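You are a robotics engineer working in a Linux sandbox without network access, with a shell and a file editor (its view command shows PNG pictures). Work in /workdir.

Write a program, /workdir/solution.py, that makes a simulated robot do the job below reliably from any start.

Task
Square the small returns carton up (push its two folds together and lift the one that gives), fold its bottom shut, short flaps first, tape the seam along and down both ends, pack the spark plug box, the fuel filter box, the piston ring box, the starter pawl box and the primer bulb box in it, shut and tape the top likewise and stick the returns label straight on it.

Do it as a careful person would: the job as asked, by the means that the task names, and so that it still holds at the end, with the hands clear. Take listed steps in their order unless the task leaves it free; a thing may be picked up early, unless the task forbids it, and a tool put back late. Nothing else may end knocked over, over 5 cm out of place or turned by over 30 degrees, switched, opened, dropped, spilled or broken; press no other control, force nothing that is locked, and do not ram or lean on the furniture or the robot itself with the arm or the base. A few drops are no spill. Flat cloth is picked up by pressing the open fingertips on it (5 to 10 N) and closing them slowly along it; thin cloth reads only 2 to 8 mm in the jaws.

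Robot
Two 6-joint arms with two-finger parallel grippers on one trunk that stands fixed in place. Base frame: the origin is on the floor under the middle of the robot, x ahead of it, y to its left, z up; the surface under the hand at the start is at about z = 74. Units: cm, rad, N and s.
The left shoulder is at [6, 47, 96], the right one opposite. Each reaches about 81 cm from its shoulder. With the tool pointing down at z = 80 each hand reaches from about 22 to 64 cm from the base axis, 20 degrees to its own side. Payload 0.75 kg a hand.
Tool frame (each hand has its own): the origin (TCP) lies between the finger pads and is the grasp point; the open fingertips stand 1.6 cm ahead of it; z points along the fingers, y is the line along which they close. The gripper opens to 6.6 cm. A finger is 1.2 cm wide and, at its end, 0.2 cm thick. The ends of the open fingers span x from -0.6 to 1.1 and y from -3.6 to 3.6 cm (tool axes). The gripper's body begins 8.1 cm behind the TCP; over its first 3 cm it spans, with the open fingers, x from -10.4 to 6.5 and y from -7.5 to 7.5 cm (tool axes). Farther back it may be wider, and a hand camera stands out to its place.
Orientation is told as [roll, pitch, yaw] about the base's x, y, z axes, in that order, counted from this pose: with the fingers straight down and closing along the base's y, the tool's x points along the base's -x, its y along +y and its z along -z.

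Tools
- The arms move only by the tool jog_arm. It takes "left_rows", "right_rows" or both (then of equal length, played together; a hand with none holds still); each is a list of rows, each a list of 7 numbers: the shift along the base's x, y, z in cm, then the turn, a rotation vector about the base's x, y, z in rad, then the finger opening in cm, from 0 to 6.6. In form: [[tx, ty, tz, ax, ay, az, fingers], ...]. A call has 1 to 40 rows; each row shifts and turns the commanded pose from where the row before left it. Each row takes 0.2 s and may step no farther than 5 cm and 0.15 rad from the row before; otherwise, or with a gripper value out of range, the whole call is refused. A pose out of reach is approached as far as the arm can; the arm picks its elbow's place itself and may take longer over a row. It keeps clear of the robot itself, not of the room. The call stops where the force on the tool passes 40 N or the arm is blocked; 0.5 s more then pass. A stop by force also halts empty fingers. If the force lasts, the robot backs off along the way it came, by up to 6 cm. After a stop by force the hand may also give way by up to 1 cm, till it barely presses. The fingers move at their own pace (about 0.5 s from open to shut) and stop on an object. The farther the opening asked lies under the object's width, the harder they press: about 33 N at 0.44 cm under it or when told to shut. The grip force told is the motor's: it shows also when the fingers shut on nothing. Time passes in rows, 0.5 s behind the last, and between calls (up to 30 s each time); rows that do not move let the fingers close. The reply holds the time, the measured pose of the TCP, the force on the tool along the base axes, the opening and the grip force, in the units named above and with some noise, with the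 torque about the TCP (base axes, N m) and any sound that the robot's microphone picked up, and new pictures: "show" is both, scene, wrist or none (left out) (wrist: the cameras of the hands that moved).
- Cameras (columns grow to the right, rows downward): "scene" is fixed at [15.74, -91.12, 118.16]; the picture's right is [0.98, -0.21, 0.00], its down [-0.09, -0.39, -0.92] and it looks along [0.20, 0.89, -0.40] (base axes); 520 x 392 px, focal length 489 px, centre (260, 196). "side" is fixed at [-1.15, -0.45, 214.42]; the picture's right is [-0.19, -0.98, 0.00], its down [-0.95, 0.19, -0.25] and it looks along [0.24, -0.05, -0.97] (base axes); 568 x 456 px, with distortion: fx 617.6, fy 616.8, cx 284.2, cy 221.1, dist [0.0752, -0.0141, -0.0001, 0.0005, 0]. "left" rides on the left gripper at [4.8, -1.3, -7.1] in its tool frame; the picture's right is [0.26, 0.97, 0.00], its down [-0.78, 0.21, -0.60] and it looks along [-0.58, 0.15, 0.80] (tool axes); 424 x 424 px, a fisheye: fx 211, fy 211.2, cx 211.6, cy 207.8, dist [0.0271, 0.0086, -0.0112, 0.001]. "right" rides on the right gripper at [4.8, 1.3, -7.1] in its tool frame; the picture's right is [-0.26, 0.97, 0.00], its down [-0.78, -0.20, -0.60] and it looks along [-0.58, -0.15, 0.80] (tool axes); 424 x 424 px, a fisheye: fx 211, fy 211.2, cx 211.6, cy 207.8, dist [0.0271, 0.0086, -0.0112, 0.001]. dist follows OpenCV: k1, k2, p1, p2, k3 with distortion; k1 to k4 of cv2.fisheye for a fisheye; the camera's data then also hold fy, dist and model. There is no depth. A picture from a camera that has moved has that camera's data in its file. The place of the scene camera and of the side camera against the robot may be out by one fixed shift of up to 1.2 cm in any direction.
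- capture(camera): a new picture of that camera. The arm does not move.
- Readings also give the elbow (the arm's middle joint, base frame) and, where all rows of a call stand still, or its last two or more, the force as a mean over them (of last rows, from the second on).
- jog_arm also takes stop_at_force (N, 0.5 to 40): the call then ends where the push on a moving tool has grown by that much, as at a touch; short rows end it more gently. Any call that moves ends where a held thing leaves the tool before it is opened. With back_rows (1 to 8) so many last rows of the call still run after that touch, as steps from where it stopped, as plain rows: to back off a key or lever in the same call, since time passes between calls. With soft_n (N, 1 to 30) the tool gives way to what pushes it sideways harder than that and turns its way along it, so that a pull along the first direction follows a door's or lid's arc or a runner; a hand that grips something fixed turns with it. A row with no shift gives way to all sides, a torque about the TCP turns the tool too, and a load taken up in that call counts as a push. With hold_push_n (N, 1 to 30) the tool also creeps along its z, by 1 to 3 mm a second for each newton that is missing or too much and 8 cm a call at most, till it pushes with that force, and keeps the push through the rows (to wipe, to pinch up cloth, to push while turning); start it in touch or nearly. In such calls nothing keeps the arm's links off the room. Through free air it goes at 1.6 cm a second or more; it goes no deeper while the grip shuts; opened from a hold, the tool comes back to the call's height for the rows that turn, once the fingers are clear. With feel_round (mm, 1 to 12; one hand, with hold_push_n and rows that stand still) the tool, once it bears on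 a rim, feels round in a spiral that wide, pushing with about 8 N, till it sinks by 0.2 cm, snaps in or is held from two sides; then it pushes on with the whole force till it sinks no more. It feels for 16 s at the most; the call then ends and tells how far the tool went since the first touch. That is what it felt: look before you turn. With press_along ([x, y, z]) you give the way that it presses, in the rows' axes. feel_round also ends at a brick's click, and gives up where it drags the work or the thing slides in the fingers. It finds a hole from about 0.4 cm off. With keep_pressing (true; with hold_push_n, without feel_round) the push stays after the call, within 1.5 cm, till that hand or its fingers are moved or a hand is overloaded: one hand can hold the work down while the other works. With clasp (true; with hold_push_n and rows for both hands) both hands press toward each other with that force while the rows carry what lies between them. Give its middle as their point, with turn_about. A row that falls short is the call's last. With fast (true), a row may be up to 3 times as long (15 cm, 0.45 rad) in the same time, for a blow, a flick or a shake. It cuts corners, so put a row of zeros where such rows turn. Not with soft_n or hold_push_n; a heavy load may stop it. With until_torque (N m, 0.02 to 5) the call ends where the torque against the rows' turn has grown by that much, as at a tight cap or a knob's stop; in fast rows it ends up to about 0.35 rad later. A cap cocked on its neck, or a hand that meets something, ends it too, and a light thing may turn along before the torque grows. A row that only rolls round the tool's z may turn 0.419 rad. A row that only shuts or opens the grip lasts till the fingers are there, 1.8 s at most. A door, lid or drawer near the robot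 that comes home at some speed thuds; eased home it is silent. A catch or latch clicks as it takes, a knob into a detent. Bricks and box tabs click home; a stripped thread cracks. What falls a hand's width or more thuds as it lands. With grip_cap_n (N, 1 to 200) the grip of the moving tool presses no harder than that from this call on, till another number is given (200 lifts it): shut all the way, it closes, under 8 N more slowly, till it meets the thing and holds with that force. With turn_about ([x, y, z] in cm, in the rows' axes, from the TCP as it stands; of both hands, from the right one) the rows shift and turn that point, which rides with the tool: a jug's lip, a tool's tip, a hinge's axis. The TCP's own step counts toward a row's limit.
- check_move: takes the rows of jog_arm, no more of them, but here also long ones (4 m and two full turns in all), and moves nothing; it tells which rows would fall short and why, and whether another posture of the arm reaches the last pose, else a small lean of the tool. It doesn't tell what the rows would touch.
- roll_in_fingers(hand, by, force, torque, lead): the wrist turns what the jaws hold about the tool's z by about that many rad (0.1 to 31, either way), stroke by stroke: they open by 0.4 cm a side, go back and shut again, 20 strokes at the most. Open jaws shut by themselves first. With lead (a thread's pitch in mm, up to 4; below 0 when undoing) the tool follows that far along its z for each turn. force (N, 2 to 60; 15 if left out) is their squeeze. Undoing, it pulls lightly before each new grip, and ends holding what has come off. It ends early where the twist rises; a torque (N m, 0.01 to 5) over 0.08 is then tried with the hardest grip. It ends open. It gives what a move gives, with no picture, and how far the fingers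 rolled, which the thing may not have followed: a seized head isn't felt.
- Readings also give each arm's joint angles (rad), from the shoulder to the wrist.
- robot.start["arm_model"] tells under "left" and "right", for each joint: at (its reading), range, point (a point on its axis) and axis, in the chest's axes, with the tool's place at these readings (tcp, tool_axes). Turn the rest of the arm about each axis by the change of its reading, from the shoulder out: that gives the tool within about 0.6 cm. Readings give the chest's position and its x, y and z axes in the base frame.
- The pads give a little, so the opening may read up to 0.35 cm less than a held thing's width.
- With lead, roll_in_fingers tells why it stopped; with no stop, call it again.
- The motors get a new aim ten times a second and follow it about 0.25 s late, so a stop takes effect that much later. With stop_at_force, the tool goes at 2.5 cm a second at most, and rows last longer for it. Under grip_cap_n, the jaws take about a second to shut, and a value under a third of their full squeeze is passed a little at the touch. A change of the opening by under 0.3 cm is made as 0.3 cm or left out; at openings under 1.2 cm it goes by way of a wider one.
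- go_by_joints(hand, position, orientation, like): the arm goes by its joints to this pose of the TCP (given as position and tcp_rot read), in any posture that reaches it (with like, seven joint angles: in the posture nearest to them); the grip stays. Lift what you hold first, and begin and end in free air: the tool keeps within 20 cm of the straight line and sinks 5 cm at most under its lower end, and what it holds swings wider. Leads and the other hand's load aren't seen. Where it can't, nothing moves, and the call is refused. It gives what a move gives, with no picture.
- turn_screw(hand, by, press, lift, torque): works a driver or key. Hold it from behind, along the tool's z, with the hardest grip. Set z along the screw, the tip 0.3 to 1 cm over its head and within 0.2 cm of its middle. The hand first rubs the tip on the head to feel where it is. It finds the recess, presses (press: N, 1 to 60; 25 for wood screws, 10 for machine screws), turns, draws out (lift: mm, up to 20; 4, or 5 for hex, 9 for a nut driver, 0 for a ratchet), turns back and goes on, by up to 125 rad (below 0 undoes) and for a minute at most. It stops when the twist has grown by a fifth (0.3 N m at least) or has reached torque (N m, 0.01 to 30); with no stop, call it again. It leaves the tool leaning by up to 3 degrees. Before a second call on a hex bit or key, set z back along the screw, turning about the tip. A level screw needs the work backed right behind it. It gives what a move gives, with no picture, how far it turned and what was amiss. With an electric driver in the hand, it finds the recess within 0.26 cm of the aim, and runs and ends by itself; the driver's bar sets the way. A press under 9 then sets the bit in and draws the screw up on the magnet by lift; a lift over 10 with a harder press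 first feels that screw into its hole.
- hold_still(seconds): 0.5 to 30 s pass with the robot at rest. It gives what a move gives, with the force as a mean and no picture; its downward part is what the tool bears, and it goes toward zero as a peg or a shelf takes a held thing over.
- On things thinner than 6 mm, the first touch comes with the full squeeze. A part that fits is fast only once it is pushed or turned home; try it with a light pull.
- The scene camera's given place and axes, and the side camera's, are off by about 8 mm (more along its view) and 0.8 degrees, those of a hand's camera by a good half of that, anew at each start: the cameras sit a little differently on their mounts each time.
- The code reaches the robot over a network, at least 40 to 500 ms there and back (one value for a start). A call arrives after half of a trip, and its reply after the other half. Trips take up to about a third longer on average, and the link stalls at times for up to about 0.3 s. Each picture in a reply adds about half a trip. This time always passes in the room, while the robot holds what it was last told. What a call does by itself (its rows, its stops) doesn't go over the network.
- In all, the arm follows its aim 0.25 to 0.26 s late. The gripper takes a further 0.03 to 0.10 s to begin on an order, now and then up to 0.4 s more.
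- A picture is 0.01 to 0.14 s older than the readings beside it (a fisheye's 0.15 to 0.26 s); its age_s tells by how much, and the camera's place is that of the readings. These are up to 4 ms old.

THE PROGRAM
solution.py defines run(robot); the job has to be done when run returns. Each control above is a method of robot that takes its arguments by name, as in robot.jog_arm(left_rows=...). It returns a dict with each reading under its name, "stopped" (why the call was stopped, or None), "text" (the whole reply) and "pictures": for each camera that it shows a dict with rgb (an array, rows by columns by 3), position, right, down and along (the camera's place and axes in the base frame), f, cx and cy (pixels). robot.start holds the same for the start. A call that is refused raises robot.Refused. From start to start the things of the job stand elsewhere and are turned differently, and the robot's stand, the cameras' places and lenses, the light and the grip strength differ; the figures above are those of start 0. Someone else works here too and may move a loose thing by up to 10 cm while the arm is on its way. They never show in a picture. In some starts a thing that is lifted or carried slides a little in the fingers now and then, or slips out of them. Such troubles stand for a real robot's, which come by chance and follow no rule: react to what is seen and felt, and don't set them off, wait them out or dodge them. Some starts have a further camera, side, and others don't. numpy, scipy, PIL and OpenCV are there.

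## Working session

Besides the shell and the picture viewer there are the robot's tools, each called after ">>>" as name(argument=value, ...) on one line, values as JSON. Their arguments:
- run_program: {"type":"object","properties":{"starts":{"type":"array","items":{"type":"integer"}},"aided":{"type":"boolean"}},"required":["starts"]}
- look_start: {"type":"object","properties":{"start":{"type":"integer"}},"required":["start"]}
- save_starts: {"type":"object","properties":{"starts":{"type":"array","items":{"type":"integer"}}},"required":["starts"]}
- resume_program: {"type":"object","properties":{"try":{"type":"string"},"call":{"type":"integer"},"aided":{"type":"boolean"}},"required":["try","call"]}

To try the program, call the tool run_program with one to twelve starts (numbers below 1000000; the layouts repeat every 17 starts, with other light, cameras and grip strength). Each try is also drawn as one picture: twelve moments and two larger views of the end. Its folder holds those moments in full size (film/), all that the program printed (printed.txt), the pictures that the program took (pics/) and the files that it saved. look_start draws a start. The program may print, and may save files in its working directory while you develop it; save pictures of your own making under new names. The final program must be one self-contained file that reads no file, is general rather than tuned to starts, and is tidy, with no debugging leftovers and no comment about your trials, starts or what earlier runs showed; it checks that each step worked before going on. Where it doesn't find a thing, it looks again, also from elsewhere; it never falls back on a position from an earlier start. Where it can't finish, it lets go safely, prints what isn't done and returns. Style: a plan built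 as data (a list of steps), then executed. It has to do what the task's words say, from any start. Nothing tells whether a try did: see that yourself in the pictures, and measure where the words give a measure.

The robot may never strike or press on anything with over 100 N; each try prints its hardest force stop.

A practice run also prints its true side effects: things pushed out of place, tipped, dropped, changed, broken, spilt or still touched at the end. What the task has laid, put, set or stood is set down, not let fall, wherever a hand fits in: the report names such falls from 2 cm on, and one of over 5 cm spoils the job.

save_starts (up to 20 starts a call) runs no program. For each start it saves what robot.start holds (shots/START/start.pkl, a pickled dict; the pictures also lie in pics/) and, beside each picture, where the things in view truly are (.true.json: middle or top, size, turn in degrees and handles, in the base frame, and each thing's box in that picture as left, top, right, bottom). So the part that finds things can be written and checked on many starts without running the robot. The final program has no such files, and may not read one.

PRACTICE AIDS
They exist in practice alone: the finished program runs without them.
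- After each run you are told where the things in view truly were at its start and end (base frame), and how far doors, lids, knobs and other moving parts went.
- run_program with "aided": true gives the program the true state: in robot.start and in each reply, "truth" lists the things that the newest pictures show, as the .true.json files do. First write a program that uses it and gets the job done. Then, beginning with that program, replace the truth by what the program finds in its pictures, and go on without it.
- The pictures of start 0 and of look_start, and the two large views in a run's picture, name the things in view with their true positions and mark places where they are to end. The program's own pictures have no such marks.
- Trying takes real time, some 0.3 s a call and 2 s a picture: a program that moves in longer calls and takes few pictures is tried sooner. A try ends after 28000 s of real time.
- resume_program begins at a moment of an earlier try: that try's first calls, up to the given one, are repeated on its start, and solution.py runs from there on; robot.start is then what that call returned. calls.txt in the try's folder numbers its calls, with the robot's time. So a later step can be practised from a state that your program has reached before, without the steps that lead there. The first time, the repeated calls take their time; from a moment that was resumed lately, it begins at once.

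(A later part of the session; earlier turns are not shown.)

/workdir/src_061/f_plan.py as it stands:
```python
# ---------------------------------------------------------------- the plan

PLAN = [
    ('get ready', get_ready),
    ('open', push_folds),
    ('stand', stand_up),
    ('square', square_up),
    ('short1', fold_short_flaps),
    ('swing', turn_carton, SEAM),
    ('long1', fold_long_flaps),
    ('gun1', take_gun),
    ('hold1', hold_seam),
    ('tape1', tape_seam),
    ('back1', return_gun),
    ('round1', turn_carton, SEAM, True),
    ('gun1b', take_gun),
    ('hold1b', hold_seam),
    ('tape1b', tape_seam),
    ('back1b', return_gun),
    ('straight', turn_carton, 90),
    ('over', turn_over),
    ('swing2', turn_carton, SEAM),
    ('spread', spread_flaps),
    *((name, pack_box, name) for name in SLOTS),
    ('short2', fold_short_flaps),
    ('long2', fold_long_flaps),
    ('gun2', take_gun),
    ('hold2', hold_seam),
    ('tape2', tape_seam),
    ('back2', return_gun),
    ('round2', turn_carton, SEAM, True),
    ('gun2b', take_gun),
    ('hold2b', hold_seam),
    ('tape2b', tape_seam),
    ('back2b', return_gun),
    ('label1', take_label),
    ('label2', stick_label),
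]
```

```bash
cd /workdir && ls && wc -l src/*.py && cat mk.sh
```

```text
__pycache__
dev
dry.sh
mk.sh
mock.py
mont.py
pics
runs
shots
solution.py
src
src_061
src_063
start0
state
t1.py
t10.py
t11.py
t12.py
t13.py
t14.py
t15.py
t16.py
t17.py
t18.py
t2.py
t20.py
t21.py
t22.py
t23.py
t24.py
t25.py
t26.py
t27.py
t28.py
t3.py
t30.py
t31.py
t4.py
t5.py
t6.py
t7.py
t8.py
t9.py
tools_sheet.py
v1.py
v2.py
v3.py
v4.py
v5.py
v6.py
v7.py
v8.py
view
zoom.py
   154 src/a_geometry.py
   394 src/b_arms.py
    89 src/c_carton.py
   175 src/d1_camera.py
   293 src/d2_fit.py
   154 src/d3_eyes.py
   927 src/e_steps.py
    83 src/f_plan.py
  2269 total
#!/bin/bash
# ./mk.sh STOP [TRACE] [TRUE_GUN] [extra files]: the practice build
stop=$1; trace=${2:-0}; gun=${3:-0}; shift 3
cat src/[a-f]*.py "$@" dev/aid.py > solution.py
echo "STOP, TRACE, TRUE_GUN = '$stop', $trace, $gun" >> solution.py
```

```bash
cd /workdir && cat src/f_plan.py
```

```text
# ---------------------------------------------------------------- the plan

# Each step: what it does, how often it may be tried, its function and that function's arguments.
PLAN = [
    ('find the things', 2, get_ready),
    ('push the flat carton open', 2, push_folds),
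    ('stand it bottom up', 1, stand_up),
    ('square it up', 3, square_up),
    ('fold the short bottom flaps', 3, fold_short_flaps),
    ('turn it for the taping', 3, turn_carton, SEAM),
    ('fold the long bottom flaps', 3, fold_long_flaps),
    ('tape the bottom seam', 5, tape_seam),
    ('turn the carton over', 3, turn_over),
    ('turn it for the packing', 3, turn_carton, SEAM),
    ('spread the long top flaps', 3, spread_flaps),
    *(('pack the ' + name, 5, pack_box, name) for name in SLOTS),
    ('fold the short top flaps', 3, fold_short_flaps),
    ('fold the long top flaps', 3, fold_long_flaps),
    ('tape the top seam', 5, tape_seam),
    ('turn it for the label', 3, turn_carton, SEAM),
    ('peel the label off', 4, take_label),
    ('lay the label on the top', 2, lay_label),
    ('press the label down', 1, press_label),
]


def stand_back(job):
    """After a mishap: draws both hands back, puts down the gun or a box that one of them holds, and parks them."""
    H = job.hands
    if job.taken and (job.taken.name == 'fallen gun' or not job.holds()):
        job.release(job.taken.width + 1.3, job.taken.place if job.taken.name == 'label' else None)
    for hand in HANDS:
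        H[hand].bias = np.zeros(6)
    H.move(step=1.5, **{hand: within_reach(hand, H[hand].aim[0] - 3 * H[hand].aim[1][:, 2] + 5 * EZ, H[hand].aim[1]) for hand in HANDS})
    if job.taken and job.taken.name == 'tape gun':
        job.park('left')
        return_gun(job)
    elif job.taken and job.taken.name in BOXES:
        set_box_down(job, np.zeros(3))
    job.park(*('right',) if job.taken else HANDS)


def let_go(job):
    """Leaves the work with both hands empty and clear of it."""
    for _ in range(3):
        try:
            stand_back(job)
            if job.taken:
                at, R = job.taken.pose
                job.hands.swing(left=(at + 8 * EZ, R), bent=True)
                job.hands.move(left=(at + 2 * EZ,), step=1.0)
                job.release(2.5, job.taken.place)
                stand_back(job)
            return
        except Exception as trouble:
            print('While letting go: %s.' % trouble)


def execute(job, what, tries, step, *arguments):
    """Does a step, and after a mishap stands back, looks and does it again. Tells whether it is done."""
    for attempt in range(tries):
        try:
            if attempt:
                stand_back(job)
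                if job.carton and not job.taken:
                    job.look()
            step(job, *arguments)
            return True
        except Exception as trouble:
            print('Trying to %s: %s.' % (what, trouble))
    return False


def run(robot):
    job = Job(robot)
    for k, step in enumerate(PLAN):
        if not execute(job, *step):
            let_go(job)
            print('Not done: %s.' % '; '.join(what for what, *_ in PLAN[k:]))
            return
    print('The carton is packed, taped and labelled.')
```

```bash
cd /workdir && cp -r src src_068 && cat src/[a-f]*.py > solution.py && python -c "import solution; print(len(solution.PLAN))" && wc solution.py && head -30 solution.py && cat dev/aid.py
```

```text
23
  2269  15388 111344 solution.py
import collections
import copy
import itertools
import math
import re

import cv2
import numpy as np
from scipy.optimize import least_squares, minimize
from scipy.spatial.transform import Rotation

# ---------------------------------------------------------------- geometry

EX, EY, EZ = np.eye(3)
TABLE, MAT = 74.0, 74.2


class Failed(Exception):
    """A step could not be done."""


class Stopped(Failed):
    """The robot broke a move off."""


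def vec(*values):
    return np.array(values, float)


def norm(v):
import pickle, glob, os, time, traceback
np.set_printoptions(precision=1, suppress=True, linewidth=250)
MOCK = False; NOTE_LENGTH = globals().get('NOTE_LENGTH', 450)
class Log:
    calls = 0; step = ''; views = {}; looks = []; notes = []; last_views = []; near = {}; file = None; truth = {}
def log(*a):
    if MOCK:
        if Log.loud: print(*a)
        return
    if Log.file is None: Log.file = open('log.txt', 'w')
    print(*a, file=Log.file, flush=True)
def note(*a):
    t = ' '.join(map(str, a)); Log.notes.append(t); log('  *', t)
def names(r): return {t['name'].replace('small returns ', ''): t for t in r.get('truth') or []}
_call = Hands.call
def call(self, name, **a):
    Log.calls += 1
    try: r = _call(self, name, **a)
    except Failed as e: note('REFUSED', name, str(e)[:120]); raise
    Log.last = r if 'left_tcp_rot' in r else {**Log.last, **r}; Log.truth = names(r)
    if name in ('jog_arm', 'go_by_joints', 'hold_still'):
        s = []
        for h in HANDS:
            if h + '_rows' in a or a.get('hand') == h:
                A = self[h]; (p, R), (q, S) = A.aim, A.pose
                s.append('%s%s e%s r%.0f F%s o%.2f' % (h[0], q, q - p, math.degrees(norm(rotvec(S @ R.T))), np.round(A.force).astype(int), A.opening))
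        extra = [l for l in r['text'].split('\n') if not l.startswith(('time', 'left_', 'right_', 'chest', 'left joints', 'right joints', 'truth', 'stops so far', 'stopped in'))]
        log('#%d t%.0f' % (Log.calls, r['time']), name[:3], ' '.join(s), r['stopped'] or '', ' | '.join(extra)[:200])
        odd = [l for l in extra if l and (not l.startswith('heard') or set(re.findall('[a-z]+', l)) - {'heard', 'rip', 'snap', 'thud'})]
        if r['stopped'] or odd: note('#%d' % Log.calls, (r['stopped'] or '')[:60], ' | '.join(odd)[:80])
    return r
Hands.call = call
_solve = Hands.solve
def solve(self, hand, pose, near):
    q, m = inverse(hand, *pose, near)
    if m < 0 or np.abs(q - near).max() > 0.7: log('WARN', hand, pose[0], 'margin %.2f' % m, near, q)
    return _solve(self, hand, pose, near)
Hands.solve = solve
_swing = Hands.swing
def swing(self, *a, **k):
    Log.rooms = []; t = time.process_time(); r = _swing(self, *a, **k)
    if len(Log.rooms) > 1: log('   detour', len(Log.rooms), '%.1f -> %.1f' % (Log.rooms[0], max(Log.rooms)), '%.1fs' % (time.process_time() - t))
    if max(Log.rooms) < -0.5: note('tight swing %.1f' % max(Log.rooms))
    return r
_room = Hands.room
def room(self, *a):
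    Log.rooms.append(_room(self, *a)); return Log.rooms[-1]
Hands.room = room
Hands.swing = swing

def views(self, *hands):
    out, Log.last_views = [], []
    for h in hands or HANDS:
        if MOCK: continue
        H = self.hands; pic = H.call('capture', camera=h)['pictures'][h]; out.append(View(H[h], H[HANDS[h == 'left']], pic))
        Log.views[Log.calls] = dict(step=Log.step, hand=h, picture={k: v for k, v in pic.items() if k != 'rgb'}, arms={k: pack(H[k]) for k in HANDS}, truth=Log.truth, mat=self.mat,
                                    carton=pack(Log.job.carton), held=Log.job.held, sum=int(pic['rgb'].sum()))
        Log.last_views.append(Log.calls); log('#%d view %s' % (Log.calls, h))
    return out
Eyes.views = views
def seen():
    T = {}
    for n in Log.last_views: T.update(Log.views[n]['truth'])
    return T
def true_carton(c, T):
    c = copy.deepcopy(c); seam0 = azimuth(c.seam)
    if len([n for n in T if n.startswith('carton') and 'leaflet' not in n]) < 4: return None
    for w in ('left', 'right', 'back'):
        t = T.get('carton %s wall' % w)
        if t and c.angle > 30:
            if (np.array(t['centre']) - c.p) @ c.wall(w)[1] < 0: c = c.facing(seam0 + 180)
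            break
    ang = [t['now'] if 'back' not in n else 180 - t['now'] for n, t in T.items() if n.endswith(' wall')]
    if ang: c.angle = float(np.mean(ang))
    for w in WALLS:
        for e, en in ((-1, 'bottom'), (1, 'top')):
            t = T.get('carton %s %s flap' % (w, en))
            if t: c.flaps[w, e] = t['now']
    p0, R0 = c.p, c.R
    def res(x):
        c.p, c.R = p0 + x[:3], turned(x[3:]) @ R0; r = list(x * 1e-3); P = c.panels()
        for w in WALLS:
            t = T.get('carton %s wall' % w)
            if t: r += list(P[w].p - t['centre'])
            for e, en in ((-1, 'bottom'), (1, 'top')):
                t = T.get('carton %s %s flap' % (w, en))
                if t: r += list(c.flap(w, e)[0] - t['pivot']) + list(P[w, e].p - t['centre'])
        return r
    r = least_squares(res, np.zeros(6)); res(r.x)
    return c.facing(seam0)
def tell(c): return '%s az%.1f a%.1f tilt%.0f %s' % (c.p, azimuth(c.R[:, 0]), c.angle, math.degrees(math.acos(min(1, abs(c.R[2, 2])))), ' '.join('%s%s%d' % (w[0], 'bt'[e > 0], a) for (w, e), a in c.flaps.items() if abs(a) > 2))
_find_carton = find_carton
def find_carton(views, c, flaps, *a, **k):
    if MOCK: return c, 0.5
    r, s = _find_carton(views, c, flaps, *a, **k); t = true_carton(r, seen())
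    Log.looks.append(dict(kind='carton', step=Log.step, views=Log.last_views, guess=pack(c), flaps=flaps, found=pack(r), support=s, true=pack(t)))
    log('   SEEN', tell(r), 'support %.2f' % s, '\n   TRUE', t and tell(t), '\n   GUESS', tell(c))
    if t:
        e = (r.p - t.p - Log.shift)[:2]; dy = wrap(azimuth(r.seam) - azimuth(t.seam)); df = max([r.flaps[f] - t.flaps[f] for f in flaps], key=abs, default=0)
        if flaps or abs(t.angle - 90) > 4: Log.notes.append(('a%.0f' % t.angle) * (abs(t.angle - 90) > 4) + ''.join('/%.0f' % t.flaps[f] for f in flaps))
        if norm(e) > 0.5 or abs(dy) > 2.5 or abs(r.angle - t.angle) > 4 or abs(df) > 4: note('MISSEEN', e, 'yaw%.0f ang%.0f flap%.0f s%.2f' % (dy, r.angle - t.angle, df, s))
    return r, s
def true_gun(T, prior):
    t = T.get('red tape gun')
    if not t or 'handles' not in t: return None
    c = np.array(t['centre'], float); h = np.array(t['handles'][0], float)
    def res(x):
        G = turned(x) @ prior
        return [*((c + G @ vec(-9.34, -1.70, 0) - h) / 0.05), (math.degrees(math.acos(np.clip(G[2, 2], -1, 1))) - t.get('tilt', 0)) / 0.3,
                wrap(azimuth(G[:, 0]) - t['yaw']) / 0.3 * math.hypot(G[0, 0], G[1, 0]), *(x / 0.5)]
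    return c + Log.shift, turned(least_squares(res, vec(0.01, 0.01, 0.01)).x) @ prior
_find_held_gun = find_held_gun
def find_held_gun(views, pose, held, around):
    if MOCK: return held, 0.5
    r, s = _find_held_gun(views, pose, held, around); q, S = pose; t = true_gun(seen(), S @ r[1])
    t = t and (S.T @ (t[0] + t[1] @ ROLLER - q), S.T @ t[1])
    Log.looks.append(dict(kind='gun', step=Log.step, views=Log.last_views, guess=held, pose=pose, found=r, support=s, true=t, around=pack(Log.job.carton)))
    f = lambda h: h and '%s %s' % (h[0], np.degrees(rotvec(h[1] * vec(1, -1, -1))))
    log('   HELD', f(r), 'support %.2f' % s, 'true', f(t))
    if t and norm(t[0] - r[0]) > 0.5 or s < 0.33: note('GUN MISSEEN', t and r[0] - t[0], 's%.2f' % s)
    if norm(r[0] - held[0]) > 1.3: note('gun slid', r[0] - held[0])
    return (t if t and TRUE_GUN else r), s
Log.shift = np.zeros(3)
TRUE_NAME = {'tape gun': 'red tape gun', 'label': 'returns label'}
def thing_error(name, x, T):
    if name == 'flat carton':
        t = T.get('carton back wall'); return t and vec(*(flat_carton(x).panels()['back'].p - t['centre'] - Log.shift)[:2], wrap(x[2] - azimuth(-np.array(t['axis'])), 180))
    if name == 'fallen gun': t = true_rest(T); return None if t is None else gun_off(x, t)
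    t = T.get(TRUE_NAME.get(name, name))
    return t and vec(*(x[:2] - t['centre'][:2] - Log.shift[:2]), wrap(x[2] - t['yaw'] - 90 * (name == 'label'), 90 if name[:2] in ('pi', 'pr') else 180))
_still = Eyes.still_there
def still_there(self, name, *hands):
    if MOCK: return True
    old = self.places[name]; r = _still(self, name, *hands); e = thing_error(name, self.places[name], seen())
    Log.looks.append(dict(kind='thing', name=name, step=Log.step, views=Log.last_views, guess=old, found=self.places[name], places=dict(self.places)))
    log('   THING', name, old, '->', self.places[name], 'error', e)
    if e is not None and (norm(e[:2]) > 0.4 or abs(e[2]) > 3): note('THING MISSEEN', name, e)
    if not r: note('moved', name[:6], self.places[name] - old)
    return r
Eyes.still_there = still_there
_redness = Eyes.redness
def redness(self, *a):
    if MOCK: return 0.1, -0.5
    r = _redness(self, *a); log('   redness', r)
    if r[0] - r[1] < 0.4: note('red %.2f %.2f' % tuple(r))
    return r
Eyes.redness = redness
_refit = Kind.refit
def refit(self, *a):
    r = _refit(self, *a)
    if len(a) > 2: log('   refit support %.2f' % r[1])
    return r
Kind.refit = refit
def after_ready(job):
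    T = {}
    for v in Log.views.values(): T.update(v['truth'])
    E = {n: thing_error(n, x, T) for n, x in job.eyes.places.items()}
    if E.get('tape gun') is not None: Log.shift = vec(*np.median([e[:2] for e in E.values() if e is not None], axis=0), 0)
    log('   mat', job.eyes.mat, 'shift', Log.shift, job.eyes.places, E, {h: (np.degrees(job.hands[h].offset), job.hands[h].mount[3:], job.hands[h].foot) for h in HANDS})
    note('mat', job.eyes.mat[:2].round(), *['MIS %s %s' % (n, e - Log.shift) for n, e in E.items() if e is not None and (norm((e - Log.shift)[:2]) > 0.4 or abs(e[2]) > 3)])
_go = Roller.go
def go(self, *points, **k):
    m = _go(self, *points, **k); job = self.job
    if MOCK: return m
    line = '     cmd %s aside %.1f kin %s Mz %.2f' % (np.array(points[-1]), self.aside, np.round(m, 2).tolist(), job.hands['right'].pose[1][:, 2] @ Log.last['right_moment'])
    if TRACE:
        job.eyes.views('left'); T = seen(); t = true_gun(T, job.hands['right'].pose[1] @ job.held[1]); c = true_carton(job.carton, T)
        if t and c: d = t[0] + t[1] @ ROLLER - c.top - Log.shift; line += ' true %s carton moved %s %.1f' % (np.round([d @ c.seam, d[2], d @ c.across], 2).tolist(), c.p + Log.shift - job.carton.p, azimuth(c.seam) - azimuth(job.carton.seam))
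    log(line)
    return m
Roller.go = go

def key(r): return '%08.2f_%s' % (r['time'], '_'.join('%.0f' % v for v in (*r['left_position'], *r['right_position'])))
def pack(v):
    if isinstance(v, Taken): return ('@T', *v)
    if type(v).__name__ in globals() and type(v) is globals()[type(v).__name__] and hasattr(v, '__dict__'):
        return ('@', type(v).__name__, {k: pack(x) for k, x in v.__dict__.items() if k not in ('robot', 'obstacles')})
    if isinstance(v, dict): return {k: pack(x) for k, x in v.items()}
    if isinstance(v, list): return [pack(x) for x in v]
    return copy.deepcopy(v)
def unpack(v):
    if isinstance(v, tuple) and v and isinstance(v[0], str) and v[0] == '@T': return Taken(*v[1:])
    if isinstance(v, tuple) and len(v) == 3 and isinstance(v[0], str) and v[0] == '@':
        o = object.__new__(globals()[v[1]]); o.__dict__.update({k: unpack(x) for k, x in v[2].items()}); return o
    if isinstance(v, dict): return {k: unpack(x) for k, x in v.items()}
    if isinstance(v, list): return [unpack(x) for x in v]
    return v
def thaw(job, state):
    robot = job.hands.robot; fresh = {h: job.hands[h].__dict__ for h in HANDS}
    job.__dict__.update(unpack(state).__dict__); job.hands.robot = robot; job.hands.obstacles = job.obstacles; job.eyes.hands = job.hands
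    for h, a in job.hands.arms.items():
        for k, v in fresh[h].items(): a.__dict__.setdefault(k, v)
        a.read(robot.start)
SHORT_NAMES = 'ready open stand square short1 swing1 long1 tape1 over swing2 spread spark fuel piston starter primer short2 long2 tape2 swing3 label1 label2 label3'.split()
assert len(SHORT_NAMES) == len(PLAN)
def failed_init(self, *a):
    Exception.__init__(self, *a); log('   RAISED #%d' % Log.calls, a, ' < '.join('%s:%d' % (f.name, f.lineno) for f in traceback.extract_stack()[-2:-8:-1]))
Failed.__init__ = failed_init
def traced(cls, name, show=lambda r: r, loud=lambda r: False):
    old = getattr(cls, name)
    def new(*a, **k):
        t = time.process_time(); r = old(*a, **k); log('   %s ->' % name, show(r), '%.1fs' % (time.process_time() - t))
        if loud(r): note(name, show(r))
        return r
    setattr(cls, name, staticmethod(new) if name == 'taped' else new)
if 'mock' not in __import__('sys').argv[0]:
    traced(Eyes, 'rather'); traced(Eyes, 'held_label', np.array, lambda r: abs(r[0]) > 0.5 or abs(r[1]) > 3); traced(Eyes, 'label'); traced(Eyes, 'packed', loud=lambda r: not r); traced(Eyes, 'spot')
_halves = taped_halves
def taped_halves(job):
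    r = _halves(job); f = lambda s: ''.join('.#'[bool(b)] for b in s); t = f(r[0][::-1]) + '|' + f(r[1]); log('-- halves', t, 'call', Log.calls)
    if t != '.|.': Log.notes.append(t.replace('#' * 9, 'ok'))
    return r
def guarded(step):
    def new(*a):
        try: return step(*a)
        except Failed: raise
        except Exception as e: log(traceback.format_exc()); note('CRASH %r' % e); raise
    return new
def run(robot):
    Log.last = robot.start; done = -1; job = Job(robot)
    if robot.start['time'] > 0.5:
        fs = sorted(glob.glob('/workdir/state/*.pkl'), key=lambda f: (f.split('/')[-1][9:-4] != key(robot.start)[9:], abs(float(f.split('/')[-1][:8]) - robot.start['time']), -os.path.getmtime(f)))
        state, name, Log.calls, Log.shift = pickle.load(open(fs[0], 'rb'))
        print('resumed after', name, fs[0].split('/')[-1] == key(robot.start) + '.pkl')
        thaw(job, state); job.homes = job.homes or {**job.eyes.places, 'tape gun': job.gun_home}; done = SHORT_NAMES.index({'spark plug box': 'spark'}.get(name, name))
    Log.hands = job.hands; Log.job = job; Log.sent0 = {h: job.hands[h].sent for h in HANDS}; out = []
    for name, step in list(zip(SHORT_NAMES, PLAN))[done + 1:]:
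        Log.step, Log.notes = name, []
        try:
            if not execute(job, *step[:2], guarded(step[2]), *step[3:]):
                out.append('\nGAVE UP %s #%d: %s' % (name, Log.calls, '; '.join(Log.notes)[-NOTE_LENGTH:])); let_go(job); break
        except Exception as e:
            log(traceback.format_exc()); out.append('\nCRASHED %s #%d: %r %s' % (name, Log.calls, e, '; '.join(Log.notes)[-NOTE_LENGTH:])); break
        if name == 'ready' and not MOCK: after_ready(job)
        if MOCK: Log.notes += ['%s%.1f' % kv for kv in Log.near.items() if kv[1] < 1.5]; Log.near = {}
        else:
            job.hands.call('hold_still', seconds=0.5)
            pickle.dump((pack(job), name, Log.calls, Log.shift), open('/workdir/state/%s.pkl' % key(Log.last), 'wb'))
        log('== %s: call %d t%.0f' % (name, Log.calls, Log.last['time']))
        if Log.notes: out.append('%s[%s]' % (name[:7], '; '.join(Log.notes)[:NOTE_LENGTH]))
        if name == STOP: break
    print(' '.join(out), 'END %s #%d t%.0f' % (name, Log.calls, Log.last['time']))
    if not MOCK: pickle.dump((Log.views, Log.looks, Log.shift), open('views.pkl', 'wb'))
_best_grasp = best_grasp
def best_grasp(job, name, *a):
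    t = time.process_time(); r = _best_grasp(job, name, *a); log('   grasp', r, '%.1fs' % (time.process_time() - t))
    if MOCK and (r.turn % 90 or r.tilt != 24 or r.roll or r.bent) or r.room < 0.5 or len(a[0]) > 3: note('grasp %.1f' % r.room, *r[2:5], 'B' * r.bent)
    return r
def true_rest(T):
    t = T.get('red tape gun')
    if not t or 'handles' not in t: return None
    out = []; c = np.array(t['centre'], float)
    for roll in range(0, 360, 45):
        G = true_gun(T, fallen(at_rest((0, 0, t['yaw']), roll))[1])[1]; e = Rotation.from_matrix(G).as_euler('ZYX', degrees=True); m = c + Log.shift + G @ ROLL
        out.append((norm(c + G @ vec(-9.34, -1.7, 0) - t['handles'][0]) + abs(math.degrees(math.acos(np.clip(G[2, 2], -1, 1))) - t['tilt']) / 10, roll, vec(m[0], m[1], e[0], m[2], -e[1], e[2])))
    return min(out)[2]
def gun_off(x, t): return vec(*(x - t)[:2], *wrap((x - t)[2:]))
_find = Eyes.find
def find(self, name, views=()):
    if name != 'fallen gun': return _find(self, name, views)
    ns = list(Log.views)[-4:]; T = {}; err = x = None
    for n in ns: T.update(Log.views[n]['truth'])
    t = true_rest(T); t0 = time.process_time()
    try:
        if TRUE_GUN and t is not None:
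            if self.spot(name, views): x = self.places[name]
        else: _find(self, name, views); x = self.places[name]
    except Failed as e: err = e
    Log.looks.append(dict(kind='fallen', step=Log.step, views=ns, found=x, true=t, raw=T.get('red tape gun'), places=dict(self.places)))
    log('   FALLEN', x, 'true', t, '%.0fs' % (time.process_time() - t0), T.get('red tape gun'))
    ok = t is not None and x is not None and np.abs(gun_off(x, t) / (1.2, 1.2, 7, 1, 8, 12)).max() < 1
    Log.notes.append('unseen' if t is None else ','.join('%.0f' % v for v in t) + 'X' * (not ok))
    if TRUE_GUN and t is not None and not ok: self.places[name] = t; err = None
    if err: raise err
Eyes.find = find
_gun_grip = gun_grip
def gun_grip(job, poses, edge):
    t = time.process_time(); r = _gun_grip(job, poses, edge); log('   grip', edge, r and (r[0], 'of', len(poses), r[1][0], r[1][1][:, 2], r[2]), '%.1fs' % (time.process_time() - t)); return r
```

>>> run_program(starts=[51,52,53,54,55,56,57,58,59,60,61,62], aided=false)

```text
start 51: the program ran to its end; ended at 1552 s after 786 calls; force stops 0; side effects: rt label is still touched; rt label does not stay where it was left; picture: runs/069_start51/film.png
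truly, at the start (base frame, cm): small returns carton middle [45.1, 3.2, 74.4], turned -96.0 degrees; spark plug box middle [31.5, 33.0, 75.3], turned 164.0 degrees; small returns carton inside top [40.7, 3.6, 82.0], turned -96.0 degrees; fuel filter box middle [41.8, 29.2, 75.7], turned -172.0 degrees; piston ring box middle [31.0, -32.0, 75.0], turned -162.0 degrees; starter pawl box middle [32.7, -45.3, 75.2], turned -3.0 degrees; primer bulb box middle [44.4, -26.9, 75.6], turned -94.0 degrees; returns label middle [57.5, 33.2, 81.5], turned -53.0 degrees; small returns carton back bottom flap middle [34.8, -10.9, 75.3], turned to 0.0 degrees (shut 90.0, open 0.0); small returns carton back wall middle [43.6, -11.8, 75.3], turned to 178.0 degrees (shut 90.0, open 0.0); small returns carton back top flap middle [52.5, -12.6, 75.3], turned to 0.0 degrees (shut 90.0, open 0.0); small returns carton left bottom flap middle [37.0, 7.5, 75.0], turned to 0.0 degrees (shut 90.0, open 0.0); small returns carton front bottom flap middle [36.2, 4.0, 74.4], turned to 0.0 degrees (shut 90.0, open 0.0); small returns carton left wall middle [45.4, 6.6, 75.0], turned to 2.0 degrees (shut 90.0, open 0.0); red tape gun middle [53.4, -31.1, 76.9], turned 10.0 degrees; small returns carton front top flap middle [53.9, 2.3, 74.4], turned to 0.0 degrees (shut 90.0, open 0.0)
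truly, at the end (base frame, cm): small returns carton middle [45.1, 6.8, 79.4], turned -55.0 degrees; spark plug box middle [41.7, 2.9, 75.9], turned 35.0 degrees; small returns carton inside top [38.8, 2.4, 75.0], turned -55.0 degrees; fuel filter box middle [39.3, 7.7, 76.6], turned -145.0 degrees; piston ring box middle [32.5, 4.6, 75.9], turned 126.0 degrees; starter pawl box middle [39.4, -4.8, 76.1], turned -142.0 degrees; primer bulb box middle [34.9, -0.5, 76.2], turned 125.0 degrees; returns label middle [32.0, 22.9, 102.9], turned 115.0 degrees; small returns carton left top flap middle [34.9, 8.3, 83.9], turned to 92.6 degrees (shut 90.0, open 0.0); small returns carton back top flap middle [36.1, -0.3, 84.5], turned to 90.4 degrees (shut 90.0, open 0.0); small returns carton left wall middle [32.6, 11.3, 79.4], turned to 87.4 degrees (shut 90.0, open 0.0); small returns carton right top flap middle [43.1, -4.0, 83.9], turned to 92.5 degrees (shut 90.0, open 0.0); small returns carton back wall middle [32.9, -2.5, 79.4], turned to 92.6 degrees (shut 90.0, open 0.0); small returns carton front top flap middle [42.0, 4.6, 84.5], turned to 90.4 degrees (shut 90.0, open 0.0); small returns carton right wall middle [45.4, -7.0, 79.4], turned to 87.4 degrees (shut 90.0, open 0.0); small returns carton left bottom flap middle [34.9, 8.3, 74.7], turned to 89.8 degrees (shut 90.0, open 0.0)
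truly, parts that move: small returns carton back bottom flap turns from 90 (shut) to 0 (open) degrees: 0 at the start, -1.5 to 90.4 on the way, 90.1 at the end; small returns carton back wall turns from 90 (shut) to 0 (open) degrees: 178 at the start, 46.3 to 178 on the way, 92.6 at the end; small returns carton back top flap turns from 90 (shut) to 0 (open) degrees: 0 at the start, -57.1 to 90.4 on the way, 90.4 at the end; small returns carton left bottom flap turns from 90 (shut) to 0 (open) degrees: 0 at the start, 0 to 146.4 on the way, 89.8 at the end; small returns carton front bottom flap turns from 90 (shut) to 0 (open) degrees: 0 at the start, -1.4 to 90.4 on the way, 90.1 at the end; small returns carton left wall turns from 90 (shut) to 0 (open) degrees: 2 at the start, 2 to 133.7 on the way, 87.4 at the end; small returns carton front top flap turns from 90 (shut) to 0 (open) degrees: 0 at the start, -48.8 to 90.4 on the way, 90.4 at the end; small returns carton left top flap turns from 90 (shut) to 0 (open) degrees: 0 at the start, 0 to 152.7 on the way, 92.6 at the end
Trying to pack the starter pawl box: stopped in row 5 (right hand): the held thing left the tool; the commanded pose is now the measured one.
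Trying to peel the label off: the label stays on its feeder.
Trying to peel the label off: the jaws do not shut on the label.
Trying to peel the label off: the label is not to be seen.
Trying to peel the label off: the label is not to be seen.
Not done: peel the label off; lay the label on the top; press the label down.

start 52: the program ran to its end; ended at 1462 s after 589 calls; force stops 0; side effects: none; picture: runs/069_start52/film.png
truly, at the start (base frame, cm): small returns carton middle [41.2, 9.1, 74.4], turned -101.0 degrees; spark plug box middle [42.3, 30.4, 75.4], turned -99.0 degrees; small returns carton inside top [36.8, 9.9, 82.0], turned -101.0 degrees; fuel filter box middle [34.1, 49.3, 75.7], turned 3.0 degrees; piston ring box middle [31.2, -24.3, 75.0], turned 103.0 degrees; starter pawl box middle [35.1, -42.3, 75.2], turned -14.0 degrees; primer bulb box middle [41.1, -24.6, 75.6], turned -73.0 degrees; returns label middle [53.1, 40.4, 81.5], turned -114.0 degrees; small returns carton back bottom flap middle [29.5, -3.9, 75.3], turned to 0.0 degrees (shut 90.0, open 0.0); small returns carton back wall middle [38.2, -5.6, 75.3], turned to 178.0 degrees (shut 90.0, open 0.0); small returns carton left bottom flap middle [33.5, 14.2, 75.0], turned to 0.0 degrees (shut 90.0, open 0.0); small returns carton back top flap middle [46.9, -7.4, 75.3], turned to 0.0 degrees (shut 90.0, open 0.0); small returns carton left wall middle [41.8, 12.5, 75.0], turned to 2.0 degrees (shut 90.0, open 0.0); small returns carton front bottom flap middle [32.4, 10.8, 74.4], turned to 0.0 degrees (shut 90.0, open 0.0); label feeder middle [55.5, 39.3, 77.7], turned -114.0 degrees; small returns carton left top flap middle [50.2, 10.8, 75.0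], turned to 0.0 degrees (shut 90.0, open 0.0)
truly, at the end (base frame, cm): small returns carton middle [32.3, -2.7, 79.4], turned 119.0 degrees; spark plug box middle [36.5, 0.5, 75.9], turned -151.0 degrees; small returns carton inside top [39.0, 1.1, 75.0], turned 119.0 degrees; fuel filter box middle [38.3, -3.8, 76.6], turned 38.0 degrees; piston ring box middle [45.3, -1.3, 75.9], turned -60.0 degrees; starter pawl box middle [39.5, 7.8, 76.1], turned -151.0 degrees; primer bulb box middle [43.4, 3.6, 76.1], turned 29.0 degrees; returns label middle [53.1, 40.4, 81.5], turned -114.0 degrees; small returns carton front top flap middle [31.0, -3.4, 88.0], turned to -22.3 degrees (shut 90.0, open 0.0); small returns carton right top flap middle [35.3, 7.8, 83.9], turned to 93.5 degrees (shut 90.0, open 0.0); small returns carton left top flap middle [42.3, -5.2, 84.5], turned to 84.2 degrees (shut 90.0, open 0.0); small returns carton right wall middle [33.4, 11.1, 79.4], turned to 87.7 degrees (shut 90.0, open 0.0); small returns carton back top flap middle [46.8, 6.2, 87.9], turned to -25.6 degrees (shut 90.0, open 0.0); small returns carton left wall middle [44.3, -8.4, 79.4], turned to 87.7 degrees (shut 90.0, open 0.0); small returns carton back wall middle [45.4, 5.4, 79.4], turned to 92.3 degrees (shut 90.0, open 0.0); small returns carton left bottom flap middle [42.3, -5.1, 74.7], turned to 89.7 degrees (shut 90.0, open 0.0)
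truly, parts that move: small returns carton back bottom flap turns from 90 (shut) to 0 (open) degrees: 0 at the start, -1.4 to 90.4 on the way, 90 at the end; small returns carton back wall turns from 90 (shut) to 0 (open) degrees: 178 at the start, 46.6 to 178 on the way, 92.3 at the end; small returns carton left bottom flap turns from 90 (shut) to 0 (open) degrees: 0 at the start, 0 to 148.8 on the way, 89.7 at the end; small returns carton back top flap turns from 90 (shut) to 0 (open) degrees: 0 at the start, -56.2 to 1.4 on the way, -25.6 at the end; small returns carton left wall turns from 90 (shut) to 0 (open) degrees: 2 at the start, 2 to 133.4 on the way, 87.7 at the end; small returns carton front bottom flap turns from 90 (shut) to 0 (open) degrees: 0 at the start, -1.4 to 90.4 on the way, 90 at the end; small returns carton left top flap turns from 90 (shut) to 0 (open) degrees: 0 at the start, 0 to 139 on the way, 84.2 at the end; small returns carton front top flap turns from 90 (shut) to 0 (open) degrees: 0 at the start, -50.7 to 2.1 on the way, -22.3 at the end
Trying to fold the short top flaps: the short flaps do not stay shut.
Trying to fold the short top flaps: the short flaps do not stay shut.
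Trying to fold the short top flaps: the short flaps do not stay shut.
Not done: fold the short top flaps; fold the long top flaps; tape the top seam; turn it for the label; peel the label off; lay the label on the top; press the label down.

start 53: the program ran to its end; ended at 1185 s after 517 calls; force stops 0; side effects: none; picture: runs/069_start53/film.png
truly, at the start (base frame, cm): spark plug box middle [42.3, 27.4, 75.3], turned 0.0 degrees; small returns carton inside top [40.1, 5.0, 82.0], turned -104.0 degrees; fuel filter box middle [36.3, 40.3, 75.7], turned 101.0 degrees; piston ring box middle [32.3, -28.7, 75.0], turned -71.0 degrees; starter pawl box middle [37.2, -44.3, 75.2], turned -83.0 degrees; primer bulb box middle [41.4, -25.3, 75.6], turned -69.0 degrees; returns label middle [57.6, 35.9, 81.5], turned -70.0 degrees; small returns carton back bottom flap middle [32.2, -8.4, 75.3], turned to 0.0 degrees (shut 90.0, open 0.0); small returns carton back wall middle [40.8, -10.6, 75.3], turned to 178.0 degrees (shut 90.0, open 0.0); small returns carton right bottom flap middle [31.7, -11.9, 74.6], turned to -0.0 degrees (shut 90.0, open 0.0); small returns carton right wall middle [39.9, -14.0, 74.6], turned to 2.0 degrees (shut 90.0, open 0.0); small returns carton front bottom flap middle [35.8, 6.1, 74.4], turned to 0.0 degrees (shut 90.0, open 0.0); small returns carton back top flap middle [49.4, -12.8, 75.3], turned to 0.0 degrees (shut 90.0, open 0.0); small returns carton right top flap middle [48.2, -16.1, 74.6], turned to -0.0 degrees (shut 90.0, open 0.0); small returns carton left bottom flap middle [37.0, 9.4, 75.0], turned to 0.0 degrees (shut 90.0, open 0.0); small returns carton left wall middle [45.3, 7.3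, 75.0], turned to 2.0 degrees (shut 90.0, open 0.0)
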